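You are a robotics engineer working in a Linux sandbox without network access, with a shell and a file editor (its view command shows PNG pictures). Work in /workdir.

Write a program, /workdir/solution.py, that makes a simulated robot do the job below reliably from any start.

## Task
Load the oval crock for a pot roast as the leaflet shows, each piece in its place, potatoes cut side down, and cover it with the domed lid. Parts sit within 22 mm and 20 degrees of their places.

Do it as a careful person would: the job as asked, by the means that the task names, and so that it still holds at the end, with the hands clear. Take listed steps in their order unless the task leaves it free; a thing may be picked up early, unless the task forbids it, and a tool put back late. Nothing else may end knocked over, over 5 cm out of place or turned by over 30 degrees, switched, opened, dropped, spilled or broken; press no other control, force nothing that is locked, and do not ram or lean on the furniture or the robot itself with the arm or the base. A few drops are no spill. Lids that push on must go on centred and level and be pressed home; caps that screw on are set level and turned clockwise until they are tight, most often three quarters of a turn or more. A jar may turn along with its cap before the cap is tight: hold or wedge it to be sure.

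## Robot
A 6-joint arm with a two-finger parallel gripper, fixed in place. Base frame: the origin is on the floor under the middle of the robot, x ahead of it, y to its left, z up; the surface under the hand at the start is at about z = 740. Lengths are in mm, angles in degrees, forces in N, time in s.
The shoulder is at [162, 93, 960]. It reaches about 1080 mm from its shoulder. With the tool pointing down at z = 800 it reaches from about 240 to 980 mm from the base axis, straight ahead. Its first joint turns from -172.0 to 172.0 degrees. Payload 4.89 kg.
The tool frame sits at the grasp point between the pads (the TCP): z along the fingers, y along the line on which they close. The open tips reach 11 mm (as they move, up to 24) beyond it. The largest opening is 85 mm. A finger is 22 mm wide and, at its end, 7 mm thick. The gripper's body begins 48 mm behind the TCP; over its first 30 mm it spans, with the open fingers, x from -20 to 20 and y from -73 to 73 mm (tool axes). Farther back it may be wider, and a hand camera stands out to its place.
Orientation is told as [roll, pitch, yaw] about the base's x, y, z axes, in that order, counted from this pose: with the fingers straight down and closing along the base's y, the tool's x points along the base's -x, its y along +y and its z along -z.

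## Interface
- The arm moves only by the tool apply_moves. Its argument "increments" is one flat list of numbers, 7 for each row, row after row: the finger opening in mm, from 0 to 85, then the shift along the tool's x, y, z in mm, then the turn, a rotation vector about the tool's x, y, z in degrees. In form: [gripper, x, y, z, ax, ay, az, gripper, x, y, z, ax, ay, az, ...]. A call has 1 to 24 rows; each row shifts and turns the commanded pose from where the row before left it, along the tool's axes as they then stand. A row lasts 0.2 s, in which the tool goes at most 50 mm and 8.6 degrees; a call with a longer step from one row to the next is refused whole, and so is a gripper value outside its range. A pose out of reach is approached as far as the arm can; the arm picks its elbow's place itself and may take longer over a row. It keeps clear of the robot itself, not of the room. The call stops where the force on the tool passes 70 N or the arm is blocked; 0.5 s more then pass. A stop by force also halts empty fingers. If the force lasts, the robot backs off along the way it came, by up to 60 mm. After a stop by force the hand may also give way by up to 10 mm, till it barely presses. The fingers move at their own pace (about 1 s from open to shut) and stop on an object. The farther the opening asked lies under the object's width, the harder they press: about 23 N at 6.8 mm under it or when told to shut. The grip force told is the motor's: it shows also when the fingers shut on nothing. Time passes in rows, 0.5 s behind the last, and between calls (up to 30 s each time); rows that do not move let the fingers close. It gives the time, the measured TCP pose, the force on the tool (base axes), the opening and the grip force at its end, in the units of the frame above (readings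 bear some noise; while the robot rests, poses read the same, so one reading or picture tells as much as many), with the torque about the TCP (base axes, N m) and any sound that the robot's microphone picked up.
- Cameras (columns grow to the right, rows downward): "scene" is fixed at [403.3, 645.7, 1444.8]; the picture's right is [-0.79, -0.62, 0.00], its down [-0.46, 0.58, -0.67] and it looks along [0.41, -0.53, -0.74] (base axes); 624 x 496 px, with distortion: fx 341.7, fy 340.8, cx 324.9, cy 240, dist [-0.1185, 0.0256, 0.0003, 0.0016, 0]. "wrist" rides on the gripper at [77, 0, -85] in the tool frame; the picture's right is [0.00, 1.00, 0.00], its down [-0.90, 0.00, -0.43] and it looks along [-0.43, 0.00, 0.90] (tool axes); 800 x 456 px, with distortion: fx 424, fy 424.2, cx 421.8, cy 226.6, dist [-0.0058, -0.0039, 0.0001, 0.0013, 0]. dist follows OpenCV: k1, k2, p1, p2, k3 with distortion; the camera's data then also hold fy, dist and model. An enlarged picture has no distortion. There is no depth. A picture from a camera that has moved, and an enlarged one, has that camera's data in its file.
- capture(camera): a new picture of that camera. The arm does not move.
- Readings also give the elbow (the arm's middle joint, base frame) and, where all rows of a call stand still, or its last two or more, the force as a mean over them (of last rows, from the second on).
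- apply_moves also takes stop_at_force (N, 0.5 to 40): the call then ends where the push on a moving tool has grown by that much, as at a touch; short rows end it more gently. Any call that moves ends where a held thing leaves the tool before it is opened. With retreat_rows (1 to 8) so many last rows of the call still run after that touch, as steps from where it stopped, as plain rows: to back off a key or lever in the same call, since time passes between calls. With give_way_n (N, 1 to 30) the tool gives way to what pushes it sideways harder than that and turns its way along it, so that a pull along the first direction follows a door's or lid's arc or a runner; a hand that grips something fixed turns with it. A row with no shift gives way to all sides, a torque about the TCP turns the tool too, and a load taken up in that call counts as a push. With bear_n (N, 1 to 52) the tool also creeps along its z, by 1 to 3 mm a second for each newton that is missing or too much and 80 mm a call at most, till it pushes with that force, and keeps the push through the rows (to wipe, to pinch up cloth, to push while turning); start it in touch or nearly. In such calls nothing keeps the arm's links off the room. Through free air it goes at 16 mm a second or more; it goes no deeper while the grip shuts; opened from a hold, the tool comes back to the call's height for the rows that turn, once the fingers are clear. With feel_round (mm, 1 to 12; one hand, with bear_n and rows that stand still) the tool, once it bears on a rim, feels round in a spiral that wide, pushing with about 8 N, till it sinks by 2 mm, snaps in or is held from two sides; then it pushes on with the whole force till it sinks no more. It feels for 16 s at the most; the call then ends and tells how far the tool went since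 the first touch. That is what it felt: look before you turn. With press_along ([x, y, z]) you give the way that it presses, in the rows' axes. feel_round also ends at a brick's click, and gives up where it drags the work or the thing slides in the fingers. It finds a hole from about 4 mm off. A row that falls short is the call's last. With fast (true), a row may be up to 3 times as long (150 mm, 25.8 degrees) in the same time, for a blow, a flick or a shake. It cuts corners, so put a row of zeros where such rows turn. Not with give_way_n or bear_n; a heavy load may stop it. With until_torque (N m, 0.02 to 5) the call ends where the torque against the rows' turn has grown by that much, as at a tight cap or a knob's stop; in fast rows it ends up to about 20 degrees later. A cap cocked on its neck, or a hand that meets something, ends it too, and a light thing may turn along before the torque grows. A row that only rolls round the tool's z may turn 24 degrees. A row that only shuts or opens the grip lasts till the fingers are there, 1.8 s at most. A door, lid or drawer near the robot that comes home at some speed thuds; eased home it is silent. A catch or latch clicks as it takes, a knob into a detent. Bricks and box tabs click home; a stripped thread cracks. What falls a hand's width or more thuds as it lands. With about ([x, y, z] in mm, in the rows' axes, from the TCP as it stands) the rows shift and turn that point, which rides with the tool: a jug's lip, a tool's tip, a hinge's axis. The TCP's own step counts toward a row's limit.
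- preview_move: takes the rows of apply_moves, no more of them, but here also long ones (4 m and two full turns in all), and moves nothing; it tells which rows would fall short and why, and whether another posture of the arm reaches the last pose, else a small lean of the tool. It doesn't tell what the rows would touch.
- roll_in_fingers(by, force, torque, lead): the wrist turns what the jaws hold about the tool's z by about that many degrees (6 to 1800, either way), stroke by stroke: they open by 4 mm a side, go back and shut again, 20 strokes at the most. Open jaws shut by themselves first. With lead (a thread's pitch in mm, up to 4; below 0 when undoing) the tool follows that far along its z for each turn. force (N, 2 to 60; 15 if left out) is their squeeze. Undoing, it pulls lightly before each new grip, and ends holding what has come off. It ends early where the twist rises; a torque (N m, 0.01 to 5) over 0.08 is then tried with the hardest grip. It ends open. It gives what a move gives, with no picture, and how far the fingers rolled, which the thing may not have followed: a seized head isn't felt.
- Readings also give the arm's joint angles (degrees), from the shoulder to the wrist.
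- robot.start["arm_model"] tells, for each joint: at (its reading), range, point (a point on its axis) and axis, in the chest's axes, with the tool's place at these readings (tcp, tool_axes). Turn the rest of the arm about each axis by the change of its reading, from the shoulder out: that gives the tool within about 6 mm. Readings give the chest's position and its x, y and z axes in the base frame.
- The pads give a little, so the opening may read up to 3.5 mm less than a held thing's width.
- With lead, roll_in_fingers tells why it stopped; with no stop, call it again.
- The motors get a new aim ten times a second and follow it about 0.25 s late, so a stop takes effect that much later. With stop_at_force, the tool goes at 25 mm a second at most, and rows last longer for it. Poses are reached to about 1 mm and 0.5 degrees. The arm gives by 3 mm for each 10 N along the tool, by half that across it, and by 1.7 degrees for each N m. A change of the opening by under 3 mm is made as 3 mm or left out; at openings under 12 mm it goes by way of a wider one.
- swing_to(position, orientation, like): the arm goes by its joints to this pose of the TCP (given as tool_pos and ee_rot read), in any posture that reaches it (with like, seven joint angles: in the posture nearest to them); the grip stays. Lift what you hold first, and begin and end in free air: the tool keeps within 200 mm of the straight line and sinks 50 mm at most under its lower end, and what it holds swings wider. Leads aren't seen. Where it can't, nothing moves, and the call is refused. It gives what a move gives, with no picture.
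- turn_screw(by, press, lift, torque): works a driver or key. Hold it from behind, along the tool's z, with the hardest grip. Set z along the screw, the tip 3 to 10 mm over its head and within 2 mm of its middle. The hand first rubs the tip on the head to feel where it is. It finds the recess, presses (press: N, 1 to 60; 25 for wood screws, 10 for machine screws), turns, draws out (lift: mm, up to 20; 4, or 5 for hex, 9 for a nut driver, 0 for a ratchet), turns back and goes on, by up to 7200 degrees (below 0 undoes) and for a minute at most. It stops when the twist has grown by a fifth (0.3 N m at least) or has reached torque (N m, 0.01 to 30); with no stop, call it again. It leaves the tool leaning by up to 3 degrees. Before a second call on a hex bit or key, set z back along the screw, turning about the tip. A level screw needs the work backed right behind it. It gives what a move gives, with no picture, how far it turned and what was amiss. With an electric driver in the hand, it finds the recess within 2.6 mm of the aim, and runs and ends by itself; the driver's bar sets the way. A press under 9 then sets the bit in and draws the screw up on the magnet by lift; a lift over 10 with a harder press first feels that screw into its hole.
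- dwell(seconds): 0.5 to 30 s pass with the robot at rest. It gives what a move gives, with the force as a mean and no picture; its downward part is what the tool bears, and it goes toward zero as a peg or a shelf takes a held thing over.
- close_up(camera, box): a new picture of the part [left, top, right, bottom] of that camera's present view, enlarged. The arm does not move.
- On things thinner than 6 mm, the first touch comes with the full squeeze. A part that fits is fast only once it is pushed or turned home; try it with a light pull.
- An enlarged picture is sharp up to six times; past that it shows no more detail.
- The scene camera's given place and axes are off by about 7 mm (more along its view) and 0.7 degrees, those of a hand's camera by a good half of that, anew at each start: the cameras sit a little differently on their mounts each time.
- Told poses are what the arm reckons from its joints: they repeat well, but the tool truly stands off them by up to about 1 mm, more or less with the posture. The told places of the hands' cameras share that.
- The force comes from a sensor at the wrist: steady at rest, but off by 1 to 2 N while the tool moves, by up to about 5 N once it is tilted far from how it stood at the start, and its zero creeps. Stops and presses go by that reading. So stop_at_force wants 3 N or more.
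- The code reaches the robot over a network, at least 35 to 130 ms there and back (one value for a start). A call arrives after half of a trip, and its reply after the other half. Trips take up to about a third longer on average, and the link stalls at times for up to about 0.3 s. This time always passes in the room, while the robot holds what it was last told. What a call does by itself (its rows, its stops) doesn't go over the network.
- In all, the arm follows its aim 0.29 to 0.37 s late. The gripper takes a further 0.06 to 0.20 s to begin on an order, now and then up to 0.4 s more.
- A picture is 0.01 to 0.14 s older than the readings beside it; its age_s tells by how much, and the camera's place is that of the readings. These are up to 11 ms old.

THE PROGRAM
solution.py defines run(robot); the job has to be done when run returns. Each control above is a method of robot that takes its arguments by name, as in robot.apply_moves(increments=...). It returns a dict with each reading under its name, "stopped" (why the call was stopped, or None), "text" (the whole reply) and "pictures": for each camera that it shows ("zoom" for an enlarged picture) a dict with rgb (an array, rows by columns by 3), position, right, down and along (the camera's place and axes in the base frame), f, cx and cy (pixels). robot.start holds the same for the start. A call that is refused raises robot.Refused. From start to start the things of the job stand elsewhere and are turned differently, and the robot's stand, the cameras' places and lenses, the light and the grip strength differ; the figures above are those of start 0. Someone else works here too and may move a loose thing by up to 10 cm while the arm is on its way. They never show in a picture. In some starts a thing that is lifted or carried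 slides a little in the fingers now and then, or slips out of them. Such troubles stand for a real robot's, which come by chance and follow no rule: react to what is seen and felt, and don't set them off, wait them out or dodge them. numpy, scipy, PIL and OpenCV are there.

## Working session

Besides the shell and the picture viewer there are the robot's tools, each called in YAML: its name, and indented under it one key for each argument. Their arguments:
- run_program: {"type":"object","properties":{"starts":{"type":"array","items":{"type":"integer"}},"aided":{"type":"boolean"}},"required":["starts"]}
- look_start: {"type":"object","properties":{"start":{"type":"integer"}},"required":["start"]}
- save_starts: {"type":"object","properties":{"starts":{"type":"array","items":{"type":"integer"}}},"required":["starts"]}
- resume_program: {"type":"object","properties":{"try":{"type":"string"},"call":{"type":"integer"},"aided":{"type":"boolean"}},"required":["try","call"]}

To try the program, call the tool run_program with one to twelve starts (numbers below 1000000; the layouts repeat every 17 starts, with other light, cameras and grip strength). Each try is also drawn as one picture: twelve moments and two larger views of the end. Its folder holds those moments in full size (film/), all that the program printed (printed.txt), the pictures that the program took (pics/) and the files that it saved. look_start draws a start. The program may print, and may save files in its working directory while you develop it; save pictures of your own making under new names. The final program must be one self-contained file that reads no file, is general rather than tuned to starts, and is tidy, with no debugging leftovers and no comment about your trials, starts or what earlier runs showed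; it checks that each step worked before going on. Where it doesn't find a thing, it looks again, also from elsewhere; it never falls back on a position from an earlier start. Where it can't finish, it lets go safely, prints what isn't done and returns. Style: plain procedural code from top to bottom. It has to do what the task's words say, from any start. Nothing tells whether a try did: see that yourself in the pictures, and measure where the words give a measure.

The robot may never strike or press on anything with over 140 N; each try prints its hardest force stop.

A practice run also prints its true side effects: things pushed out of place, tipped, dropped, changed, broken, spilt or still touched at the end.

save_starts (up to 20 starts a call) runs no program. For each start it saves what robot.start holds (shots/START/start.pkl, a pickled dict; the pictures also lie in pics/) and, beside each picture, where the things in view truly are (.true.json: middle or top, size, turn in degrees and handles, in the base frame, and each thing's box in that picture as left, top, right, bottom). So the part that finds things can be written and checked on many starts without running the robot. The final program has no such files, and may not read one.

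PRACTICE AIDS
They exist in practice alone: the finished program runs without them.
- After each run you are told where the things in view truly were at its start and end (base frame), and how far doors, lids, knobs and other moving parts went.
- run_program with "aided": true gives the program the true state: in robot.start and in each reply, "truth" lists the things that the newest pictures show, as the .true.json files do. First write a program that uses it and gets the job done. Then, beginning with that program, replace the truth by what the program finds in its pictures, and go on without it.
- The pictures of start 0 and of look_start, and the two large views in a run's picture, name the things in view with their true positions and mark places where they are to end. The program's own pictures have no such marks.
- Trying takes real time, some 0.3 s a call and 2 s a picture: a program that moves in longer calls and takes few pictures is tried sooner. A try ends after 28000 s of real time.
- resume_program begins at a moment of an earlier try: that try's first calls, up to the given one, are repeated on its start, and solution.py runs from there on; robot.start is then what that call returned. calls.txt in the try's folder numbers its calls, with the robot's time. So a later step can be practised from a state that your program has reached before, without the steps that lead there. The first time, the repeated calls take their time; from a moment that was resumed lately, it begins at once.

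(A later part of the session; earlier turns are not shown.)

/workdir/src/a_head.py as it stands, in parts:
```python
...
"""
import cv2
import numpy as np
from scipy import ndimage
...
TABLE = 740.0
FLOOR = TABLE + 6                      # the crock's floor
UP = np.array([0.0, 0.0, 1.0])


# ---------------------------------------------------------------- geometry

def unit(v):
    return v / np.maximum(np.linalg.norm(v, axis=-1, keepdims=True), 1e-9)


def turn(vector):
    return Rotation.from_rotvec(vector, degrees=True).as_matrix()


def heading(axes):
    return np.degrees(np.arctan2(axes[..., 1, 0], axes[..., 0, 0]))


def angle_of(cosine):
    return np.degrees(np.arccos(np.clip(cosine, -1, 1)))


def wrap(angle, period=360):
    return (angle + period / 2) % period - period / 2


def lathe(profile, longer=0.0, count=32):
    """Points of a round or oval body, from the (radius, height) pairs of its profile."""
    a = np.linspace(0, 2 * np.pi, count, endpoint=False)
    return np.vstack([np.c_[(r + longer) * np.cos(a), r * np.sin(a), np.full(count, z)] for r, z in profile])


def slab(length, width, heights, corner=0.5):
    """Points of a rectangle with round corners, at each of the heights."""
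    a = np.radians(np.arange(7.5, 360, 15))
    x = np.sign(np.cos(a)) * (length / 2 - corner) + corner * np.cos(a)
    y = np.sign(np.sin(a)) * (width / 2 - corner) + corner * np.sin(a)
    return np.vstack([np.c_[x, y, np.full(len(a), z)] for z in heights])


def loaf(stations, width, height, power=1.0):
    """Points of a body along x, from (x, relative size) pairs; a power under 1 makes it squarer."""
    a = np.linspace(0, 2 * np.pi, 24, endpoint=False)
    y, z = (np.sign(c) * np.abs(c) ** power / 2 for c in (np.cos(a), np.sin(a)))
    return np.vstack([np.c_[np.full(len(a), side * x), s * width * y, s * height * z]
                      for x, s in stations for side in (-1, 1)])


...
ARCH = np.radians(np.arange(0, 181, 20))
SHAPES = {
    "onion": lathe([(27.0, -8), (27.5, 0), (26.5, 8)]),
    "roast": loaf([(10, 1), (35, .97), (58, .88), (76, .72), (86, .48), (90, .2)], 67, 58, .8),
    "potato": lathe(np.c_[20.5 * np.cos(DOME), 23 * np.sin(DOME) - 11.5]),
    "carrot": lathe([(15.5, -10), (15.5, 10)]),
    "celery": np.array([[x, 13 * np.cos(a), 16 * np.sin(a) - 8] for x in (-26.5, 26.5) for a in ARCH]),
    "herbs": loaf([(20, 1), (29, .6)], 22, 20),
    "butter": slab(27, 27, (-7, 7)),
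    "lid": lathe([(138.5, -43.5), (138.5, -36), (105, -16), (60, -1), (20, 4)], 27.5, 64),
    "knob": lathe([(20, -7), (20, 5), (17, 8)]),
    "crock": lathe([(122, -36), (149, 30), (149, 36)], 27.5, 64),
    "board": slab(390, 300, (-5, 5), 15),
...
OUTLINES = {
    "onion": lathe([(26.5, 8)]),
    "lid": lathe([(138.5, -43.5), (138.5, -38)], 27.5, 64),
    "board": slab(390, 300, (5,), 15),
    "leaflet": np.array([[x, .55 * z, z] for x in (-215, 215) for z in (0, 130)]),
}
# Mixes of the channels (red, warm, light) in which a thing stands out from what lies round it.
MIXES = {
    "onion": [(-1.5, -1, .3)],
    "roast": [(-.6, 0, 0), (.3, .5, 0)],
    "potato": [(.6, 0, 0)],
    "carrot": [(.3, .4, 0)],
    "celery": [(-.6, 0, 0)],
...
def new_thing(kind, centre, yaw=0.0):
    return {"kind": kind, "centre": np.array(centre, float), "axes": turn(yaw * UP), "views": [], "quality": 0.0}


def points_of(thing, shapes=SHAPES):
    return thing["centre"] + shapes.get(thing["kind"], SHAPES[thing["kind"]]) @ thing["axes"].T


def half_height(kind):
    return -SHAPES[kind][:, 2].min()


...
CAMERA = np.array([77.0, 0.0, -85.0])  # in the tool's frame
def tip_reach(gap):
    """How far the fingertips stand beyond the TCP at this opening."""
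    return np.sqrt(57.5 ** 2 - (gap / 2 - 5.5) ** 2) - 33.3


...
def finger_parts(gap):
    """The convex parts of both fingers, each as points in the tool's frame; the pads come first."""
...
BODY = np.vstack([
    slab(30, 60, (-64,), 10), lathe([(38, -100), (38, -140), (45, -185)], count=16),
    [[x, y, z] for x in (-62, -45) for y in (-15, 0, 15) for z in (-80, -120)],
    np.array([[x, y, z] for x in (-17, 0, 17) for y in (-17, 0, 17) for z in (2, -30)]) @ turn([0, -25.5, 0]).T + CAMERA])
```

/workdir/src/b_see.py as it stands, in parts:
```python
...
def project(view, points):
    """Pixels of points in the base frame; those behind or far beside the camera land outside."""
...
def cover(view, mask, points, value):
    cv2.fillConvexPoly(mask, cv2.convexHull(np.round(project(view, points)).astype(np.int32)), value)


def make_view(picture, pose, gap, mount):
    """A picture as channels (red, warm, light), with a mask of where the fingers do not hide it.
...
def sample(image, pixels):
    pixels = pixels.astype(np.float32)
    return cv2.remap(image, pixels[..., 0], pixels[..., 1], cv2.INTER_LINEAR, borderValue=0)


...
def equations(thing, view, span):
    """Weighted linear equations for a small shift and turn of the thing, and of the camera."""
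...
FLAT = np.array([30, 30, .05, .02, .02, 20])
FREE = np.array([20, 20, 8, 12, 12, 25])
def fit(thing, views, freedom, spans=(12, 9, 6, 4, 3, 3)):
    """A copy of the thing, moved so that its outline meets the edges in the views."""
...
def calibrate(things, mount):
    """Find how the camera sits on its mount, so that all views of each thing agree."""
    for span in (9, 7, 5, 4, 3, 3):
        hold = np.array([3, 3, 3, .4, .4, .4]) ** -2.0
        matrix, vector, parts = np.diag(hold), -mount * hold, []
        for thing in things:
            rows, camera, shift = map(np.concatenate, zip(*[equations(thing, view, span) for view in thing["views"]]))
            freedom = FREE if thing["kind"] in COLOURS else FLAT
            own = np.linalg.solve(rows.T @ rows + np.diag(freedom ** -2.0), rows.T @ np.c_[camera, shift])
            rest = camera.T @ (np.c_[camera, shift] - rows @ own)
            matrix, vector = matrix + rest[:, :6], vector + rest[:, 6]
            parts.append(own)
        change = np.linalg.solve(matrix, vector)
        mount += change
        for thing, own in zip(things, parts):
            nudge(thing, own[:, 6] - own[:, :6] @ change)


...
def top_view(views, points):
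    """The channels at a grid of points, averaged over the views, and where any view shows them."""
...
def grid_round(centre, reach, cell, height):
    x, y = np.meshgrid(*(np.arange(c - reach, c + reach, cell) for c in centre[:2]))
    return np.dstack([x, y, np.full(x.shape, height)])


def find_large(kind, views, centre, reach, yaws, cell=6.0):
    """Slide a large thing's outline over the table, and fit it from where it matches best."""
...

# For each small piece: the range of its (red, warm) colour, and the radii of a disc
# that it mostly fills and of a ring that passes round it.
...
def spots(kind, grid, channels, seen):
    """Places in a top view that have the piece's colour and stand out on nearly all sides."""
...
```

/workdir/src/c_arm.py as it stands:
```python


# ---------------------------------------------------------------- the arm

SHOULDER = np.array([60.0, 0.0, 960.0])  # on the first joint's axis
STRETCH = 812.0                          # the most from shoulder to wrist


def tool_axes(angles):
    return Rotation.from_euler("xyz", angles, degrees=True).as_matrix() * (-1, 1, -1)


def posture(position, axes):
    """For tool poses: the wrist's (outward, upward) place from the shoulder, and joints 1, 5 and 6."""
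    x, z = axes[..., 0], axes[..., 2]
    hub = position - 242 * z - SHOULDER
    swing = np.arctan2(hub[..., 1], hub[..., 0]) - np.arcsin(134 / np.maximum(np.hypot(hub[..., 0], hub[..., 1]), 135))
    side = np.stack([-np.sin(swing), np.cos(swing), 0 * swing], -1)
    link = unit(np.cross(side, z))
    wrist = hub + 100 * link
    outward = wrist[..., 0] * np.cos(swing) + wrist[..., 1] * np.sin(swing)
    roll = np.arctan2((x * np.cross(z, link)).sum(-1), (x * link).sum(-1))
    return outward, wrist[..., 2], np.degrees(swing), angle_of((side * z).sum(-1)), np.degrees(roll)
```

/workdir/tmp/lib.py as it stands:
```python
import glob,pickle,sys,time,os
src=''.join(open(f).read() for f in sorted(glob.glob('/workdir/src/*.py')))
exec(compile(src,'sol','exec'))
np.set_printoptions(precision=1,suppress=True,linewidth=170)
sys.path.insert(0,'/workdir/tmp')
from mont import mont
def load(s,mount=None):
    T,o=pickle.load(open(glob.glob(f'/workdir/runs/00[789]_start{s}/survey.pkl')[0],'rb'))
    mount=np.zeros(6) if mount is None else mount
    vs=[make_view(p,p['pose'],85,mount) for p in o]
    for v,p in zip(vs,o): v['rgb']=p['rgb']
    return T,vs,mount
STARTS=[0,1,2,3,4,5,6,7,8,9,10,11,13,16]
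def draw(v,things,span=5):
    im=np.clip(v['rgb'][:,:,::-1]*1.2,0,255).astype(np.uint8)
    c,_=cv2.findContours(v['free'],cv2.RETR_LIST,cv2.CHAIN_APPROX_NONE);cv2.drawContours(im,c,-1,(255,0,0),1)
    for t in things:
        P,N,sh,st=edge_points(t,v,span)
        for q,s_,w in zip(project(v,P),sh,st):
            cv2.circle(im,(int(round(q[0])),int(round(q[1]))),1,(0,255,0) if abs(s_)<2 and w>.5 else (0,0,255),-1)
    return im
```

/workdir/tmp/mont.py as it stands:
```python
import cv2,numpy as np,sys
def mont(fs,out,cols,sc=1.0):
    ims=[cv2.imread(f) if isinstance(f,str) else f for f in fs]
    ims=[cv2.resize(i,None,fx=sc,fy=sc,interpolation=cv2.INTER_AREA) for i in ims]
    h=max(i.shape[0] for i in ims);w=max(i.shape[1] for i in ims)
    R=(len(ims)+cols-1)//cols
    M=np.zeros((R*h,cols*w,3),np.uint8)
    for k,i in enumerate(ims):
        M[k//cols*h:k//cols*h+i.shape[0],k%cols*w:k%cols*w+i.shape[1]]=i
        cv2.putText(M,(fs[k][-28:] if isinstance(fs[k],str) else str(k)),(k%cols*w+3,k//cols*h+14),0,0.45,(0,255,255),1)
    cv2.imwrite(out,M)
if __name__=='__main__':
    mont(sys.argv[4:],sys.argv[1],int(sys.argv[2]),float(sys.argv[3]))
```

```bash
cd /workdir && python3 - <<'E'
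s=open('src/a_head.py').read()
s=s.replace('''    "onion": lathe([(27.0, -8), (27.5, 0), (26.5, 8)]),''','''    "onion": lathe([(27.5, -8), (27.5, 5.5), (25, 8)]),''')
s=s.replace('''(86, .48), (90, .2)], 67, 58, .8)''','''(86, .5), (91, .2)], 69, 58, .8)''')
s=s.replace('''lathe([(15.5, -10), (15.5, 10)])''','''lathe([(15.6, -10), (15.6, 7), (12.5, 10)])''')
s=s.replace('''[[x, 13 * np.cos(a), 16 * np.sin(a) - 8] for x in (-26.5, 26.5) for a in ARCH]''','''[[x, 13.3 * np.cos(a), 14 * np.sin(a) - 7] for x in (-26, 26) for a in ARCH]''')
s=s.replace('''loaf([(20, 1), (29, .6)], 22, 20)''','''loaf([(19, 1), (28, .6)], 22, 15)''')
s=s.replace('''slab(27, 27, (-7, 7))''','''slab(28, 28, (-6.5, 6.5))''')
s=s.replace('''lathe([(122, -36), (149, 30), (149, 36)], 27.5, 64)''','''lathe([(122, -36), (148.3, 26), (148.3, 31.7)], 29.5, 64)''')
s=s.replace('''    "onion": lathe([(26.5, 8)]),''','''    "onion": lathe([(27.7, 5.3)]),''')
s=s.replace('''    "board": slab(390, 300, (5,), 15),''','''    "board": slab(390, 300, (2,), 15),
    "tray": slab(280, 110, (-5, 2.3), 15),''')
open('src/a_head.py','w').write(s)
s=open('src/b_see.py').read()
s=s.replace("np.array([3, 3, 3, .4, .4, .4])","np.array([2.5, 2.5, 7, .4, .4, .4])")
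open('src/b_see.py','w').write(s)
E
python3 tmp/t1.py | cut -c1-200; python3 -c "
import pickle
for s,m in pickle.load(open('tmp/true_mount.pkl','rb')).items(): print(s,m.round(1),end='; ')"
```

```text
0 crock [ 6. -4.] 0.63 [ 0.2 -0.4] -0.4 roast [ 0.  -1.3] -0.0 lid [-0.   0.7] 0.1 q [0.86, 0.96, 0.94, 0.69, 1.0, 0.9]
   mount [-0.2  1.3 -4.9  0.1  0.6  0.4] before [-2.2 -0.2 -0.4] after [-0.1 -0.2  0.2] max [1.5 2.  6.7] tilt 5.8 16.0 minq 0.97 nv 2 2.9s
1 crock [-1.3 -0.6] 0.58 [ 0.4 -0.1] -0.9 roast [-0.5 -0.4] 0.5 lid [ 0.5 -0.1] -1.2 q [0.78, 0.84, 0.9, 0.66, 0.99, 0.89]
   mount [-1.5  2.6 -0.2  0.1 -0.  -0.1] before [ 0.1  0.7 -0.2] after [0.2 0.1 0.4] max [1.3 1.6 5.3] tilt 8.0 20.0 minq 0.90 nv 2 2.9s
2 crock [1.2 7.3] 0.59 [0.  0.2] -0.7 roast [-0.8 -0.8] -0.7 lid [-1.6 -0.5] -0.4 q [0.87, 0.91, 0.9, 0.71, 1.0, 0.87]
   mount [-1.6  1.4 -0.9  0.2 -0.5 -0.2] before [ 0.7 -0.5 -3.4] after [-0.7 -0.7  0.3] max [1.2 1.  5.2] tilt 7.1 18.0 minq 0.75 nv 2 2.8s
3 crock [12.5  1. ] 0.79 [ 1.9 -0.6] -0.4 roast [ 1.8 -1.7] 0.7 lid [ 2.5 -0.6] 0.1 q [0.79, 0.87, 0.97, 0.66, 1.0, 0.85]
   mount [ 3.  -0.4 -2.3  0.4 -0.2 -0.1] before [ 0.4 -1.9 -4. ] after [ 0.5 -0.6 -0.6] max [1.9 2.7 2.6] tilt 5.2 9.0 minq 0.90 nv 2 2.9s
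4 crock [5.6 1.1] 0.83 [ 0.1 -0.1] 0.1 roast [-0.  -1.6] 0.8 lid [-0.7 -0.6] -0.4 q [0.87, 0.95, 0.89, 0.64, 1.0, 0.91]
   mount [ 1.  -1.7 -0.5  0.1  0.   0.3] before [-1.1 -1.8  0.6] after [-0.2 -0.4  0.6] max [1.  2.1 4.2] tilt 5.5 10.0 minq 0.47 nv 2 3.0s
5 crock [-1.8  2.7] 0.99 [0.5 0.9] -0.0 roast [-0.3 -0.3] -0.0 lid [1.1 0. ] -0.4 q [0.94, 0.96, 0.93, 0.65, 1.0, 0.92]
   mount [-1.6  1.6 -0.8 -0.1 -0.   0. ] before [ 0.4  2.1 -0.8] after [-0.4  0.6  0.6] max [1.4 1.4 1.9] tilt 5.6 13.0 minq 0.95 nv 2 3.0s
6 crock [2.7 5.4] 0.64 [-0.   0.3] -0.1 roast [-0.1 -0.1] -0.1 lid [-0.4  0.9] 0.2 q [0.9, 0.89, 0.88, 0.7, 1.0, 0.92]
   mount [-0.5 -1.4  4.3 -0.  -0.4 -0.3] before [0.6 0.8 1.7] after [-0.2  0.7  0.2] max [0.9 1.5 3.2] tilt 6.5 15.0 minq 0.85 nv 2 3.0s
7 crock [ 1.9 -3.7] 0.65 [-0.1 -1.5] -0.6 roast [-0.1 -1.5] 0.5 lid [-0.2 -2. ] 0.1 q [0.84, 0.94, 0.93, 0.66, 0.97, 0.91]
   mount [-0.5  1.6 -1.9  0.   0.2  0. ] before [ 0.2 -0.5 -1. ] after [ 0.  -1.3  0.8] max [0.9 1.9 2. ] tilt 4.3 9.0 minq 0.96 nv 2 3.0s
8 crock [1.6 1. ] 0.65 [-0.9 -0.3] -0.1 roast [-1.2 -0.8] 1.6 lid [-1.5 -0.1] 0.1 q [0.95, 0.94, 0.99, 0.59, 1.0, 0.88]
   mount [ 1.6 -3.1  9.6 -0.  -0.3 -0.3] before [-1.4 -0.7  7.5] after [-1.  -0.3  0.6] max [1.8 1.  2.4] tilt 6.9 16.0 minq 0.93 nv 1 3.0s
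9 crock [ 3.  -4.8] 0.74 [-0.  0.] 0.9 roast [-0.3 -0.9] 0.3 lid [-0.7  0.3] 0.0 q [0.9, 0.88, 0.92, 0.73, 0.96, 0.92]
   mount [ 0.9  3.2 -0.9  0.2  0.5  0.2] before [-2.3  0.2  4.3] after [-0.2 -0.1  1.5] max [1.1 2.6 6. ] tilt 4.9 10.0 minq 0.90 nv 1 3.0s
10 crock [-0.9 -6.6] 0.58 [1.4 0.2] -0.5 roast [ 1.7 -1.4] 0.3 lid [0.7 0.4] -0.1 q [0.84, 0.98, 0.86, 0.73, 1.0, 0.85]
   mount [ 0.6  3.7 -0.2 -0.2 -0.1 -0. ] before [ 0.2  1.5 -1.3] after [ 1.1 -0.   0.1] max [1.8 0.9 0.8] tilt 4.8 12.0 minq 0.94 nv 1 2.9s
11 crock [15.3 11.2] 0.52 [-0.3  0.8] -0.1 roast [-0.2  0.2] 0.8 lid [-0.6  1.1] -0.5 q [0.85, 0.84, 0.86, 0.76, 1.0, 0.89]
   mount [ 0.6 -0.5 13.8  0.6 -0.1 -0.2] before [-1.3  0.6 11.5] after [-0.2  0.9  0.8] max [1.3 2.3 3.8] tilt 6.6 14.0 minq 0.56 nv 2 2.9s
13 crock [ 2.9 -8.2] 0.53 [-0.2 -0.2] -0.5 roast [-0.7 -1.4] 0.3 lid [-0.7  0. ] -0.2 q [0.8, 0.86, 0.89, 0.66, 0.99, 0.89]
   mount [ 2.3  3.5 -1.9  0.1  0.4  0.1] before [-2.6  0.5  0.1] after [-0.4 -0.3  0.4] max [2.2 1.2 1.7] tilt 5.4 10.0 minq 0.91 nv 2 2.8s
16 crock [11.9 -4.1] 0.63 [ 1.  -1.7] -0.7 roast [ 0.7 -1.5] 0.9 lid [ 2.4 -1.7] 0.3 q [0.8, 0.89, 0.87, 0.65, 0.96, 0.87]
   mount [ 0.3 -0.5  2.9  0.4  0.1 -0. ] before [-0.1 -1.5  2.1] after [ 0.5 -1.4  0.7] max [3.6 2.4 7.3] tilt 6.1 12.0 minq 0.64 nv 1 2.4s
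0 [-0.3  1.6 -4.7  0.2  0.6  0.4]; 1 [-1.5  3.  -0.   0.1 -0.  -0.1]; 2 [-1.3  1.1 -0.8  0.2 -0.5 -0.2]; 3 [ 3.  -0.3 -3.   0.4 -0.1 -0.1]; 4 [ 1.3 -1.6 -0.3  0.1  0.   0.3]; 5 [-1.1  2.  -0.6 -0.  -0.1 -0. ]; 6 [-0.1 -1.3  4.3 -0.  -0.4 -0.3]; 7 [-1.2  0.9 -1.8 -0.   0.3  0. ]; 8 [ 2.1 -3.6  9.8 -0.1 -0.3 -0.3]; 9 [ 0.9  3.3 -0.8  0.2  0.5  0.3]; 10 [ 0.5  3.5 -0.6 -0.2 -0.  -0. ]; 11 [ 0.9 -0.6 14.4  0.6 -0.1 -0.2]; 13 [ 2.4  4.2 -1.9  0.2  0.4  0.1]; 16 [ 0.2 -0.2  2.5  0.4  0.1  0. ]; 
```

```bash
cd /workdir
cat > tmp/t4.py <<'E'
exec(open('/workdir/tmp/lib.py').read())
F=pickle.load(open('tmp/fits.pkl','rb'))
def inner(t,views):
    P=t['centre']+(SHAPES[t['kind']][::3]*[.45,.45,0]+[0,0,half_height(t['kind'])*.7])@t['axes'].T
    c=[np.median(sample(v['channels'],project(v,P)[None])[0],0) for v in views if sample(v['free'],project(v,P)[None]).all()]
    return np.median(c,0) if c else np.zeros(3)
rows=[]
for s in STARTS:
    t0=time.time()
    mount,th=F[s]
    T,vs,mount=load(s,mount)
    c=th[-6];U=unit(th[-2]['axes'][:,0])*-1;V=np.cross(U,UP)
    if V@c['centre']<0:U,V=-U,-V
    ctr=c['centre']-380*U-30*V
    grid=grid_round(ctr,480,2.,762)
    ch,seen=top_view(vs[3:],grid)
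    real=th[:-6]
    for k in COLOURS:
        sp=spots(k,grid,ch,seen)
        got=set()
        for r,p in enumerate(sp[:25]):
            f=max([fit(new_thing(k,[p[0],p[1],756],y),vs[3:],FREE) for y in ((0,) if k in('onion','potato','carrot') else (0,30,60) if k=='butter' else (0,45,90,135))],key=lambda t:t['quality'])
            d=[np.linalg.norm((t['centre']-f['centre'])[:2]) for t in real];i=int(np.argmin(d))
            lab=real[i]['kind'] if d[i]<12 else '-'
            if lab==k:got.add(i)
            rows.append((s,k,r,lab,f['quality'],len(f['views']),*inner(f,f['views']),(f['centre']-c['centre'])@U,(f['centre']-c['centre'])@V,f['centre'][2]))
        miss=[(t['centre']) for i,t in enumerate(real) if t['kind']==k and i not in got]
        if miss:print(s,k,'missed',miss)
    print(s,len(rows),'%.1f'%(time.time()-t0))
pickle.dump(rows,open('tmp/rows.pkl','wb'))
E
python3 tmp/t4.py; cat > tmp/t5.py <<'E'
import pickle,numpy as np
np.set_printoptions(precision=2,suppress=True,linewidth=170)
rows=pickle.load(open('tmp/rows.pkl','rb'))
for k in ('onion','potato','carrot','celery','herbs','butter'):
    g=np.array([[r[2],*r[4:9]] for r in rows if r[1]==k and r[3]==k])
    print(k,len(g),'min',g.min(0),'max',g.max(0))
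    b=sorted([r for r in rows if r[1]==k and r[3]!=k],key=lambda r:-r[4])
    for r in b[:9]:print('    ',r[0],r[2],r[3],np.array(r[4:9]),np.array(r[9:]).round())
E
python3 tmp/t5.py
```

```text
0 potato missed [array([ 627.5, -276.8,  753.2]), array([509.5, 129.2, 752. ]), array([ 534.3, -251.8,  761.6]), array([ 691.7, -206.9,  762. ]), array([626.2, -68.1, 761.8])]
0 carrot missed [array([ 467.4, -107.7,  751.2]), array([ 488. , -188.2,  751.3]), array([ 866.1, -212.9,  760.1])]
0 celery missed [array([ 757. , -293.9,  747.2])]
0 herbs missed [array([ 958.1, -175. ,  745.7])]
0 butter missed [array([ 602.8, -129.1,  756.8])]
0 37 2.3
1 onion missed [array([ 960.5, -116.6,  750.8])]
1 potato missed [array([587.3, 151.4, 760.9]), array([594.8,  73.7, 762.2]), array([522.3, -79.4, 753.6]), array([ 752.1, -125.3,  762.7]), array([660.2, -40. , 763.4]), array([676.3,  32. , 763.3])]
1 carrot missed [array([ 600.3, -193.2,  752.3]), array([633.6, 301.4, 754.6])]
1 herbs missed [array([ 890.5, -204.1,  746.5])]
1 butter missed [array([ 667.7, -189.7,  747.4])]
1 81 2.9
2 potato missed [array([517.5, 177.3, 760.4]), array([ 592.2, -252.6,  761.5]), array([575.8,  86.8, 753.1]), array([ 615.9, -123.7,  761.9]), array([525.2, -86.9, 752.2]), array([675.4, -68.5, 762.3])]
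2 carrot missed [array([602. ,  -3.7, 760. ]), array([ 813.4, -284.9,  750.5])]
2 celery missed [array([ 918.6, -296.7,  747.4])]
2 butter missed [array([530.2,  10.8, 745.1])]
2 112 2.3
3 potato missed [array([531.8, 143.6, 750.4]), array([ 664.9, -144.4,  760.8]), array([657.9, 164.4, 751.1]), array([550.3, -99.1, 756.8]), array([675.8, -18.7, 762.1])]
3 carrot missed [array([520.5,  39.1, 749.6]), array([ 648. , -240.7,  747.4])]
3 celery missed [array([720.2,  57.9, 754.9])]
3 herbs missed [array([ 826.4, -241.1,  745.3])]
3 butter missed [array([615.4,  35.3, 756.5])]
3 132 1.6
4 onion missed [array([ 752. , -252. ,  747.4]), array([ 981.4, -219.9,  743.8])]
4 potato missed [array([480.6,   9.2, 763.1]), array([582.1,  65.1, 762.1]), array([ 649.9, -256.9,  754.3]), array([487.9, 194.9, 762. ]), array([575.9, -18.6, 762.4])]
4 carrot missed [array([ 474.8, -197.2,  759.9]), array([ 582.7, -234.1,  751.6])]
4 celery missed [array([ 749.4, -166.9,  758.1]), array([452.9, -67.5, 756.8])]
4 herbs missed [array([ 674.4, -167.4,  756.5])]
4 butter missed [array([ 809.4, -155.4,  757.1])]
4 150 1.3
5 onion missed [array([ 762.2, -457.2,  746.1])]
5 potato missed [array([ 227.7, -602.6,  751.5])]
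5 carrot missed [array([ 692.4, -550.1,  750.3])]
5 herbs missed [array([ 407.7, -630.2,  745.2])]
5 204 2.8
6 onion missed [array([ 723.5, -200.8,  758. ])]
6 potato missed [array([430.1, 190.5, 756.7]), array([418.8,  85.1, 751.9]), array([ 524.3, -134.5,  762. ]), array([513.9, -11.3, 762.3]), array([425.5, -36.1, 752.6]), array([576.4, -17.4, 761.8])]
6 carrot missed [array([ 475.9, -247.3,  750.4]), array([ 561.6, -224.7,  750.3])]
6 celery missed [array([531. , 203.7, 756.4])]
6 butter missed [array([497.7, 104.1, 755.9])]
6 248 2.6
7 onion missed [array([1083.9, -216.3,  749. ])]
7 potato missed [array([574.6,  78.6, 753. ]), array([ 571.9, -208.8,  752.8]), array([597.9, -56.1, 758. ]), array([ 574.4, -275.9,  751.9]), array([690.5,  -3.7, 762. ]), array([726.4, -69.3, 762.9])]
7 carrot missed [array([ 980.1, -211.1,  760.1]), array([ 880.9, -286.5,  750.1]), array([663.7,  87.7, 750.9])]
7 herbs missed [array([ 731.6, -233.3,  756.8])]
7 butter missed [array([ 804. , -296.8,  746.9])]
7 292 2.6
8 onion missed [array([ 665. , -545.1,  759. ])]
8 potato missed [array([ 297.8, -431.9,  757.3]), array([ 389.5, -212.1,  752.2]), array([ 290.6, -182. ,  752.4]), array([ 425. , -367.7,  762.8])]
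8 carrot missed [array([ 280.9, -360.5,  751.8]), array([ 313.4, -580.7,  750.5])]
8 celery missed [array([ 440.1, -427.3,  757.5])]
8 butter missed [array([ 336.3, -523.9,  756.8])]
8 314 1.6
9 onion missed [array([ 807.9, -195.8,  757.8])]
9 potato missed [array([ 563.2, -171.5,  762.5]), array([ 640.6, -199.4,  762.8]), array([499.3, -90.2, 762.7]), array([ 430.2, -178.7,  753.4]), array([530.5,  49.7, 761.7]), array([576.2, -18.2, 762.5])]
9 carrot missed [array([ 419.2, -100.2,  752.4]), array([ 471.4, -249.4,  756. ]), array([518. , 139.8, 750.6])]
9 butter missed [array([420.2, -41.5, 748.4])]
9 363 3.1
10 onion missed [array([688.9, -44. , 757.7])]
10 potato missed [array([611.8,  71.3, 761.5]), array([ 545.8, -156.9,  756.6]), array([508.8,   2.5, 751.8]), array([540.6, 196.7, 751. ]), array([677. ,  32.8, 761.6])]
10 carrot missed [array([ 613.2, -148.7,  759.9]), array([ 999.8, -107. ,  750.5]), array([674. , 113. , 759.6])]
10 celery missed [array([603. , 265.5, 755.1])]
10 herbs missed [array([ 869.7, -202.6,  745.5])]
10 butter missed [array([614.6, 185.2, 746.7])]
10 399 2.0
11 onion missed [array([ 960. , -241.2,  744.2])]
11 potato missed [array([ 830.8, -163.5,  762. ]), array([604.3, 205.3, 759.5]), array([ 688.6, -218.9,  757.6]), array([ 650.6, -135.8,  762.8]), array([563.4, -13.3, 762.4]), array([676.3, -17.4, 763.8])]
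11 carrot missed [array([543.1,  77.8, 756.9]), array([624.1, 141.3, 750.9])]
11 celery missed [array([533.3, -78.9, 753.7])]
11 butter missed [array([ 549.1, -176.3,  752.4])]
11 422 1.7
13 onion missed [array([945.9, -89.2, 757.7])]
13 potato missed [array([505.7, -96.4, 752.5]), array([522.3, 153.8, 751.9]), array([ 852.1, -166.3,  757.6]), array([672.8, -60.1, 762.1]), array([606.3,  69.5, 761.5]), array([675.6,  31.9, 762.7])]
13 carrot missed [array([ 657.8, -194. ,  749.7])]
13 celery missed [array([595.3, 238.8, 752.7]), array([548.7,   0.8, 753.6])]
13 herbs missed [array([857.4, -81.4, 755.7])]
13 butter missed [array([ 722.6, -143.5,  756.6])]
13 451 1.6
16 potato missed [array([646.6, -65.6, 758. ]), array([ 410. , -270. ,  761.9]), array([ 496.5, -101.4,  750.6]), array([ 415.1, -466.4,  752. ]), array([ 457. , -317.2,  761.8]), array([ 536.1, -280.6,  761.8])]
16 carrot missed [array([545.4, -61.8, 749.6]), array([ 286.9, -320.4,  757.3]), array([ 604. , -152.4,  750. ]), array([ 591.1, -329.7,  759.8])]
16 celery missed [array([ 447.7, -191. ,  752.5])]
16 herbs missed [array([ 421.2, -384.2,  755.9])]
16 butter missed [array([ 537.2, -383.1,  756.3]), array([ 541.4, -171.2,  755.1])]
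16 473 1.5
onion 31 min [ 0.    0.87  3.   -0.11  0.08  4.78] max [ 4.    1.    6.   -0.04  0.27  5.45]
     10 15 - [ 0.53  1.   -0.02 -0.05  5.02] [-390.  -88.  756.]
     7 22 - [ 0.52  2.   -0.02  0.01  4.89] [-397.   59.  755.]
     11 7 - [ 0.46  4.   -0.18  0.33  4.7 ] [  65. -347.  750.]
     1 3 - [ 0.46  1.   -0.06 -0.01  4.98] [-403. -279.  756.]
     6 14 - [ 0.45  3.   -0.06  0.24  4.82] [ -36. -418.  750.]
     9 1 - [ 0.45  1.   -0.02  0.04  4.39] [-445.  239.  756.]
     9 10 - [ 0.45  1.   -0.02  0.2   5.34] [-381. -218.  756.]
     9 15 - [ 0.44  1.   -0.02  0.2   5.27] [-432.  -42.  755.]
     7 7 - [ 0.44  1.   -0.02  0.    4.75] [-435.  169.  756.]
potato 11 min [0.   1.   2.   0.42 0.19 4.35] max [9.   1.   6.   0.5  0.41 4.83]
     8 0 - [0.9  1.   0.54 0.3  4.22] [-504. -172.  754.]
     9 0 - [0.7 1.  0.  0.  0. ] [-531. -197.  757.]
     5 3 - [0.57 1.   0.68 0.36 4.36] [-270. -146.  756.]
     5 8 - [0.55 4.   0.69 0.37 4.32] [-184.   88.  754.]
     16 0 - [0.49 1.   0.56 0.32 3.66] [-498. -150.  756.]
     5 6 - [0.45 1.   0.62 0.31 4.34] [-201. -151.  756.]
     5 11 - [0.43 1.   0.65 0.34 4.47] [-255.   94.  753.]
     7 0 - [0.37 0.   0.   0.   0.  ] [-516.  -47.  757.]
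     5 10 - [0.31 0.   0.   0.   0.  ] [-259.   61.  753.]
carrot 24 min [ 0.    0.93  2.   -0.24  0.7   4.37] max [2.   1.   6.   0.03 1.22 5.02]
     1 0 - [0.43 1.   0.05 0.51 4.22] [-593.    6.  757.]
     0 1 - [0.25 0.   0.   0.   0.  ] [-416.   40.  755.]
     6 2 - [0.23 0.   0.   0.   0.  ] [-375.  170.  756.]
     9 1 - [0.2 0.  0.  0.  0. ] [-395.  111.  755.]
celery 16 min [ 0.    0.99  2.   -0.55  0.26  4.32] max [ 1.    1.    6.   -0.38  0.53  5.2 ]
     9 2 herbs [ 0.7   6.   -0.32  0.47  4.77] [  65. -313.  756.]
     9 4 herbs [ 0.7   6.   -0.32  0.48  4.77] [  65. -314.  756.]
     6 2 herbs [ 0.55  4.   -0.31  0.29  4.48] [ -47. -424.  757.]
     2 1 herbs [ 0.54  4.   -0.32  0.3   4.36] [-139. -384.  758.]
     1 2 - [ 0.47  2.   -0.27  0.33  5.35] [ 117. -411.  760.]
     9 3 butter [0.41 1.   0.   0.   0.  ] [  28. -460.  762.]
     0 1 butter [0.37 1.   0.   0.   0.  ] [ 126. -452.  759.]
     6 1 - [ 0.37  2.   -0.25  0.39  4.97] [  53. -446.  757.]
     13 0 butter [0.37 0.   0.   0.   0.  ] [ 139. -412.  757.]
herbs 6 min [ 1.    0.92  3.   -0.33  0.27  4.25] max [ 6.    0.93  6.   -0.26  0.45  4.91]
     1 0 celery [ 0.7   6.   -0.55  0.45  5.  ] [  85. -254.  756.]
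     1 1 celery [ 0.69  6.   -0.55  0.45  5.  ] [  85. -255.  756.]
     2 0 celery [ 0.68  3.   -0.54  0.33  4.74] [  18. -439.  756.]
     11 0 celery [ 0.68  6.   -0.51  0.43  4.65] [  53. -339.  755.]
     10 0 celery [ 0.66  3.   -0.48  0.24  4.67] [  27. -445.  756.]
     5 1 celery [ 0.66  4.   -0.46  0.25  4.79] [-97. 292. 755.]
     0 0 celery [ 0.65  4.   -0.51  0.4   4.33] [-118. -375.  749.]
     5 0 celery [ 0.64  4.   -0.47  0.27  4.81] [-26. 258. 754.]
     16 0 celery [ 0.64  2.   -0.46  0.37  4.52] [-230. -505.  749.]
butter 14 min [ 0.    0.99  2.   -0.28  0.3   4.75] max [ 6.    1.    5.   -0.2   0.54  5.4 ]
     9 3 celery [ 0.73  4.   -0.53  0.52  4.72] [ -75. -479.  756.]
     3 1 celery [ 0.71  3.   -0.52  0.5   4.83] [-184. -526.  747.]
     8 1 celery [ 0.71  4.   -0.4   0.27  5.16] [   2. -458.  756.]
     1 4 celery [ 0.7   4.   -0.56  0.46  5.08] [  26. -358.  754.]
     16 0 - [ 0.69  3.   -0.47  0.39  4.47] [-238. -497.  749.]
     9 4 celery [ 0.69  3.   -0.53  0.53  4.8 ] [ -28. -409.  757.]
     10 1 celery [ 0.68  3.   -0.52  0.26  4.6 ] [  38. -450.  755.]
     11 3 celery [ 0.67  6.   -0.5   0.41  4.6 ] [  48. -350.  755.]
     5 3 celery [ 0.67  5.   -0.53  0.33  4.7 ] [-13. 257. 755.]
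```

```bash
cd /workdir && sed -i "s/th\[-2\]\['axes'\]/th[-3]['axes']/" tmp/t4.py && python3 tmp/t4.py | cut -c1-150; python3 tmp/t5.py
```

```text
0 67 3.8
1 136 4.1
2 203 3.6
3 268 3.3
4 330 3.5
5 394 3.5
6 465 3.9
7 538 4.2
8 585 3.0
9 657 4.3
10 722 3.7
11 788 3.7
13 859 4.2
16 911 3.1
onion 42 min [ 0.    0.87  2.   -0.11 -0.02  4.78] max [11.    1.    6.   -0.04  0.27  5.46]
     1 12 - [ 0.58  1.   -0.04  0.02  5.33] [-801. -139.  756.]
     0 6 - [ 0.58  2.   -0.23  0.35  4.29] [-467.  215.  759.]
     3 5 herbs [ 0.57  4.   -0.23  0.27  4.57] [-591.  -64.  750.]
     10 16 - [ 0.51  3.   -0.06  0.16  4.95] [-529.   71.  748.]
     1 10 - [ 0.5   1.   -0.04  0.02  5.45] [-769. -191.  756.]
     1 17 - [ 0.49  1.   -0.06 -0.01  4.97] [-250.  421.  756.]
     6 13 - [ 0.49  2.   -0.06  0.24  4.93] [-515.  148.  748.]
     11 5 - [ 0.49  3.   -0.05  0.3   4.86] [-510.   62.  749.]
     13 11 - [ 0.49  1.   -0.04  0.06  5.54] [-801.  224.  755.]
potato 84 min [0.   0.47 1.   0.39 0.1  4.34] max [11.    1.    6.    0.52  0.41  5.06]
     5 9 - [0.55 4.   0.69 0.37 4.32] [ -85. -186.  754.]
     11 6 - [0.53 4.   0.71 0.49 4.28] [ -93. -215.  755.]
     4 7 - [0.51 4.   0.72 0.37 4.55] [-171. -292.  752.]
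     7 10 - [0.48 4.   0.68 0.36 4.32] [-130. -313.  752.]
     11 7 - [0.47 4.   0.71 0.47 4.5 ] [ -94. -287.  753.]
     3 9 - [0.47 4.   0.76 0.46 4.15] [-112. -228.  752.]
     9 11 - [0.47 4.   0.66 0.46 4.09] [-150. -172.  754.]
     4 6 - [0.47 3.   0.74 0.41 4.22] [  67. -208.  754.]
     13 6 - [0.46 4.   0.74 0.49 4.62] [-121. -263.  753.]
carrot 56 min [ 0.    0.79  1.   -0.25  0.39  4.26] max [4.   1.   6.   0.03 1.22 5.27]
     0 4 - [ 1.    2.   -0.27  0.63  4.7 ] [-694. -110.  754.]
     2 4 - [ 1.    1.   -0.3   0.61  4.92] [-668. -110.  762.]
     5 4 - [ 0.98  1.   -0.33  0.65  4.83] [-657. -160.  755.]
     7 4 - [ 0.98  1.   -0.3   0.65  4.77] [-654. -241.  759.]
     11 4 - [ 0.95  1.   -0.35  0.79  4.75] [-642. -216.  756.]
     16 4 - [ 0.93  1.   -0.31  0.73  4.76] [-683.  -96.  758.]
     13 4 - [ 0.88  2.   -0.34  0.72  5.12] [-669. -165.  755.]
     1 4 - [ 0.86  2.   -0.35  0.62  5.18] [-657. -190.  755.]
     3 4 - [ 0.85  2.   -0.32  0.69  4.84] [-668. -238.  753.]
celery 28 min [ 0.    0.97  2.   -0.55  0.18  4.32] max [ 1.    1.    6.   -0.38  0.53  5.2 ]
     9 4 herbs [ 0.7   6.   -0.32  0.47  4.76] [-316.  -48.  756.]
     9 5 herbs [ 0.69  6.   -0.32  0.47  4.77] [-317.  -47.  756.]
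     7 4 herbs [ 0.64  3.   -0.29  0.26  4.58] [-522. -197.  761.]
     1 4 herbs [ 0.58  3.   -0.36  0.38  4.85] [-594.   50.  752.]
     6 4 herbs [ 0.55  3.   -0.3   0.28  4.5 ] [-420.   77.  756.]
     2 3 herbs [ 0.54  4.   -0.32  0.3   4.36] [-375.  162.  758.]
     13 5 herbs [ 0.52  2.   -0.34  0.39  4.64] [-482.   42.  758.]
     0 2 - [ 0.48  2.   -0.14  0.42  4.7 ] [-695.  -99.  756.]
     10 2 - [0.48 1.   0.   0.   0.  ] [-652. -222.  757.]
herbs 16 min [ 3.    0.92  2.   -0.37  0.22  4.2 ] max [ 8.    0.98  6.   -0.26  0.44  4.91]
     16 0 celery [ 0.88  3.   -0.51  0.33  4.91] [-399. -228.  753.]
     13 1 celery [ 0.85  2.   -0.51  0.35  5.04] [-401. -266.  755.]
     1 0 celery [ 0.71  6.   -0.55  0.45  4.98] [-260.  -66.  756.]
     9 1 celery [ 0.7   4.   -0.52  0.52  4.76] [-474.   90.  758.]
     1 1 celery [ 0.69  6.   -0.55  0.45  5.  ] [-260.  -67.  756.]
     2 1 celery [ 0.68  3.   -0.54  0.33  4.74] [-439.    9.  756.]
     4 0 celery [ 0.68  3.   -0.51  0.36  4.88] [-522.   58.  759.]
     3 1 celery [ 0.68  3.   -0.52  0.46  4.85] [-297. -146.  751.]
     11 1 celery [ 0.67  6.   -0.51  0.43  4.65] [-340.  -44.  755.]
butter 28 min [ 5.    0.95  2.   -0.28  0.22  4.75] max [ 9.    1.    5.   -0.17  0.54  5.43]
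     11 7 - [ 0.82  1.   -0.36  0.79  4.76] [-642. -216.  756.]
     11 6 - [ 0.8   1.   -0.35  0.79  4.75] [-642. -217.  756.]
     16 4 - [ 0.79  1.   -0.31  0.73  4.77] [-683.  -96.  758.]
     16 5 - [ 0.79  1.   -0.31  0.73  4.77] [-684.  -96.  756.]
     2 1 - [ 0.78  1.   -0.31  0.62  4.92] [-669. -110.  759.]
     4 6 celery [ 0.77  3.   -0.53  0.37  4.82] [-522.   70.  756.]
     6 1 - [ 0.76  2.   -0.32  0.64  4.89] [-690. -106.  754.]
     8 4 - [ 0.76  2.   -0.24  0.55  5.22] [-684. -149.  754.]
     5 0 - [ 0.76  1.   -0.33  0.65  4.83] [-659. -159.  753.]
```

```bash
cd /workdir && python3 - <<'E'
s=open('src/a_head.py').read()
s=s.replace('''import cv2
import numpy as np''','''from functools import lru_cache

import cv2
import numpy as np''')
s=s.replace('''UP = np.array([0.0, 0.0, 1.0])
''','''UP = np.array([0.0, 0.0, 1.0])

# The leaflet's steps: each kind's places as (along, across, turn), from the crock's middle.
STEPS = {
    "onion": [(0, 0, 0), (-61, 0, 0), (61, 0, 0)],
    "roast": [(0, 0, 0)],
    "potato": [(u, side * v, 0) for u, v in ((0, 80), (-88, 61), (88, 61)) for side in (1, -1)],
    "carrot": [(u, v, 0) for u in (-46, 46) for v in (-79.5, 79.5)],
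    "celery": [(-115.5, 0, 90), (115.5, 0, 90)],
    "herbs": [(0, 0, 90)],
    "butter": [(-45, 0, 0), (45, 0, 0)],
    "lid": [(0, 0, 0)],
}
ON_ROAST = ("herbs", "butter")
# The turn after which a thing looks the same; round ones are left out.
PERIODS = {"roast": 180, "celery": 180, "herbs": 180, "butter": 90, "lid": 180}
''')
s=s.replace('''    "potato": [(.6, 0, 0)],
    "carrot": [(.3, .4, 0)],''','''    "potato": [(.6, 0, 0), (-.6, 0, 0)],
    "carrot": [(.3, .4, 0)],''')
s=s.replace('''(60, -1), (20, 4)], 27.5, 64),''','''(60, -1), (20, 4)], 27.5, 64),''')
s=s.replace('''# Mixes of''','''# The room that a thing takes, where that is more than its shape.
SOLIDS = {
    "crock": np.vstack([lathe([(149, -36), (149, 36)], 29, 64), slab(426, 100, (30,))]),
    "lid": np.vstack([SHAPES["lid"], SHAPES["knob"] + (0, 0, 35.5)]),
}
# Mixes of''')
s=s.replace('''lathe([(38, -100), (38, -140), (45, -185)], count=16)''','''lathe([(38, -100), (38, -140), (45, -185), (60, -240)], count=16)''')
open('src/a_head.py','w').write(s)

s=open('src/b_see.py').read()
i=s.index('# For each small piece: the range')
s=s[:i]+'''# For each small piece: the ranges of its hue and its warmth, how much of the warmth counts
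# as hue, and the radii of a disc that it mostly fills and of a ring that passes round it.
COLOURS = {
    "onion": ((-.17, 0), (-.15, .5), 0, 20, 35),
    "potato": ((.25, .62), (-.1, .62), 0, 14, 28),
    "carrot": ((.52, 1.5), (.55, 2), .9, 11, 24),
    "celery": ((-.8, -.25), (0, .75), 0, 17, 36),
    "herbs": ((-.45, -.1), (0, .75), 0, 17, 37),
    "butter": ((-.38, -.1), (.1, .68), 0, 10, 27),
}


def has_colour(kind, channels):
    hues, warmths, share = COLOURS[kind][:3]
    hue, warm = channels[..., 0] + share * channels[..., 1], channels[..., 1]
    return (hues[0] < hue) & (hue < hues[1]) & (warmths[0] < warm) & (warm < warmths[1])


def coloured_right(piece):
    """Whether the inside of a fitted outline has the colour of its kind."""
    inside = piece["centre"] + .55 * SHAPES[piece["kind"]] @ piece["axes"].T
    colours = [np.zeros((0, 3))]
    for view in piece["views"]:
        pixels = project(view, inside)[None]
        colours.append(sample(view["channels"], pixels)[sample(view["free"], pixels) > 0])
    colours = np.vstack(colours)
    return len(colours) > len(inside) / 2 and bool(has_colour(piece["kind"], np.median(colours, axis=0)))


def spots(kind, grid, channels, seen):
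    """Places in a top view that have the piece's colour and stand out on nearly all sides."""
    inner, outer = COLOURS[kind][3:]
    cell = grid[0, 1, 0] - grid[0, 0, 0]
    disc = cv2.getStructuringElement(cv2.MORPH_ELLIPSE, (2 * int(inner / cell) + 1,) * 2).astype(np.float32)
    inside = cv2.filter2D(channels, -1, disc / disc.sum())
    mix = np.float32(MIXES[kind][0])
    around = ndimage.gaussian_filter(channels @ mix, 2.5 / cell)
    steps = [inside @ mix - np.roll(around, np.int32(np.round(outer / cell * np.array([np.sin(a), np.cos(a)]))), (0, 1))
             for a in np.radians(np.arange(0, 360, 30))]
    steps = np.abs(steps) if kind == "potato" else np.array(steps)
    score = np.sort(steps, axis=0)[3:8].mean(0) * ndimage.binary_erosion(seen, disc) * has_colour(kind, inside)
    score = ndimage.gaussian_filter(score, 2 / cell)
    peaks = (score == ndimage.maximum_filter(score, int(30 / cell))) & (score > .05)
    return grid[peaks][np.argsort(-score[peaks])][:20]
'''
open('src/b_see.py','w').write(s)
E
cat >> src/c_arm.py <<'E'


def reachable(position, axes, margin=0.0):
    outward, upward, _, bend, roll = posture(position, axes)
    stretch = np.hypot(outward, upward)
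    return ((FOLD + margin < stretch) & (stretch < STRETCH - margin) & (outward > 90) & (upward > -65)
            & (np.abs(bend - 90) < 58) & (np.abs(roll) < 168))


def unwrapped(pose):
    """The same pose, with the yaw that the last joint's range gives it."""
    pose = np.array(pose, float)
    _, _, swing, _, roll = posture(pose[:3], tool_axes(pose[3:]))
    pose[5] += 360 * np.round((swing - roll - pose[5]) / 360)
    return pose


def pose_of(position, axes):
    return unwrapped([*position, *Rotation.from_matrix(axes * (-1, 1, -1)).as_euler("xyz", degrees=True)])


def raised(pose, shift):
    return pose + np.r_[shift, 0, 0, 0]


def within_reach(path):
    """The path, drawn in or pushed out where the arm could not follow it."""
    path, axes = path.copy(), tool_axes(path[:, 3:])
    for _ in range(4):
        outward, upward, swing, _, _ = posture(path[:, :3], axes)
        least, most = (np.sqrt(np.maximum(stretch ** 2 - upward ** 2, 90 ** 2)) for stretch in (FOLD, STRETCH))
        change = np.clip(outward, least, most) - outward
        path[:, :2] += change[:, None] * np.c_[np.cos(np.radians(swing)), np.sin(np.radians(swing))]
    return path


def paced(path, step):
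    """The path's poses after its first, spaced for rows of at most `step` and a matching turn."""
    axes = tool_axes(path[:, 3:])
    turns = angle_of(((axes[1:] * axes[:-1]).sum((1, 2)) - 1) / 2)
    efforts = np.maximum(np.linalg.norm(np.diff(path[:, :3], axis=0), axis=1) / step, turns / min(8, step / 4.5))
    total = np.r_[0, np.cumsum(efforts + 1e-6)]
    at = np.linspace(0, total[-1], int(total[-1]) + 2)[1:]
    return np.transpose([np.interp(at, total, column) for column in path.T])


def note(world, reply):
    world["pose"] = unwrapped([*reply["tool_pos"], *reply["ee_rot"]])
    world["gap"] = reply["finger_gap"]
    return reply


def follow(world, poses, **guard):
    """Pass through the poses, one to a row. Gives why the move stopped early, or None."""
    poses = np.vstack([world["pose"], poses])
    axes = tool_axes(poses[:, 3:])
    shifts = np.einsum("nij,ni->nj", axes[:-1], np.diff(poses[:, :3], axis=0))
    turns = Rotation.from_matrix(axes[:-1].transpose(0, 2, 1) @ axes[1:]).as_rotvec(degrees=True)
    rows = np.c_[np.full(len(shifts), world["opening"]), shifts, turns]
    for first in range(0, len(rows), 24):
        reply = note(world, world["robot"].apply_moves(increments=rows[first:first + 24].ravel().tolist(), **guard))
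        if reply["stopped"]:
            return reply["stopped"]
    return None


def go_straight(world, goal, step, **guard):
    return follow(world, paced(within_reach(np.linspace(world["pose"], goal, 12)), step), **guard)


def set_fingers(world, opening):
    world["opening"] = float(np.clip(opening, 0, 85))
    follow(world, [world["pose"]] * 2)
E
sed -i 's/^STRETCH = 812.0 .*/FOLD, STRETCH = 150.0, 812.0             # the least and most from shoulder to wrist/' src/c_arm.py
cat > src/d_plan.py <<'E'


# ---------------------------------------------------------------- the height map

CELL = 2.0
CORNER = np.array([-200.0, -1200.0])
CELLS = np.array([800, 1250])


def cell_of(points):
    return np.clip((points[..., :2] - CORNER) / CELL + .5, 0, CELLS - 1).astype(np.int32)


def height_at(heights, points):
    cells = cell_of(points)
    return heights[cells[..., 0], cells[..., 1]]


@lru_cache(maxsize=100)
def relief(kind, placing):
    """The top of a thing as a patch of the map: its cells and their heights."""
    centre, axes = np.array(placing[:3]), np.reshape(placing[3:], (3, 3))
    points = centre + SOLIDS.get(kind, SHAPES[kind]) @ axes.T
    cells = tuple(slice(low, high + 1) for low, high in zip(cell_of(points.min(0)), cell_of(points.max(0))))
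    x, y = CORNER[:, None, None] + CELL * np.mgrid[cells]
    top, bottom = np.full(x.shape, np.inf), np.full(x.shape, -np.inf)
    for a, b, c, d in np.unique(ConvexHull(points - centre).equations.round(5), axis=0):
        level = centre[2] - (a * (x - centre[0]) + b * (y - centre[1]) + d) / (max(c, 1e-3) if c >= 0 else c)
        top, bottom = (np.minimum(top, level), bottom) if c >= 0 else (top, np.maximum(bottom, level))
    top[top < bottom] = 0
    if kind == "crock":
        u, v = np.moveaxis(np.dstack([x - centre[0], y - centre[1]]) @ axes[:2, :2], 2, 0)
        top = np.minimum(top, FLOOR + 5 * np.maximum(np.hypot(u * 118 / 146, v) - 116, 0))
    return cells, top


def height_map(things):
    heights = np.full(CELLS, TABLE, np.float32)
    for thing in things:
        cells, top = relief(thing["kind"], (*thing["centre"], *thing["axes"].ravel()))
        heights[cells] = np.maximum(heights[cells], top)
    return heights


def widened(heights, radius):
    return cv2.dilate(heights, cv2.getStructuringElement(cv2.MORPH_ELLIPSE, (2 * int(radius / CELL) + 1,) * 2))


def others(world, thing):
    return [other for other in world["things"] if other is not thing]


def obstacles(world, but=None):
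    """The height map of all but one thing. Beyond the work area, unknown things may stand."""
    heights = height_map(others(world, but))
    return np.maximum(heights, np.float32(TABLE + 60 * (world["outside"] > 60)))


def mark_work_area(world):
    """Note how far each cell lies outside (or, below 0, inside) the area that the things span."""
    corners = cell_of(np.vstack([points_of(thing) for thing in world["things"]]))
    area = world.setdefault("area", np.zeros(CELLS, np.uint8))
    cv2.fillConvexPoly(area, cv2.convexHull(corners[:, ::-1].copy()), 1)
    world["outside"] = CELL * (cv2.distanceTransform(1 - area, cv2.DIST_L2, 5) - cv2.distanceTransform(area, cv2.DIST_L2, 5))


def levels_under(thing, heights, share):
    """The heights under the thing, out to that share of its size."""
    spread = np.linspace(0, share, 4)[:, None, None] * (points_of(thing) - thing["centre"])
    return height_at(heights, thing["centre"] + spread)


def set_on(thing, level):
    """A copy of the thing whose lowest point lies at that level."""
    return dict(thing, centre=thing["centre"] + (level - points_of(thing)[:, 2].min()) * UP)


# ---------------------------------------------------------------- choosing how to hold

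# The hand's orientations as [roll, pitch, yaw] in a piece's own frame.
HOLDS = np.array([[roll, pitch, yaw] for roll in (-15, -8, 0, 8, 15) for pitch in range(-50, 51, 5)
                  for yaw in np.arange(0, 360, 7.5)])
HOLD_AXES = tool_axes(HOLDS)
# For each kind: its widths across and along (0: not to be gripped so), the level of the fingertips
# from its middle, how much higher they may be, and how far it may lean when it is set down.
GRIPS = {
    "onion": (55, 55, -6.5, 7, 17),
    "roast": (67, 0, -13, 3, 6),
    "potato": (41, 41, -10.3, 7, 17),
    "carrot": (31, 31, -8, 9, 17),
    "celery": (26, 52, -5.7, 6, 17),
    "herbs": (21, 57, -6, 6, 11),
    "butter": (27, 27, -5.2, 6, 11),
    "lid": (40, 40, 20, 0, 1),
}
HOVER = 45.0


def rate_holds(world, piece, heights, spare, gripping):
    """Rate each hold of the piece where it stands, with the fingers open by `spare` more than it.

    Gives the costs (infinite where a hold cannot be), the TCP's places and the widths gripped.
    """
    across, along, level, slack, _ = GRIPS[piece["kind"]]
    widths = np.where(np.abs(wrap(HOLDS[:, 2], 180)) < 45, across, along)
    allowed = widths > 0
    if piece["kind"] in PERIODS and piece["kind"] != "lid":
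        allowed &= np.abs(wrap(HOLDS[:, 2], 90)) < (1 if gripping else 8)
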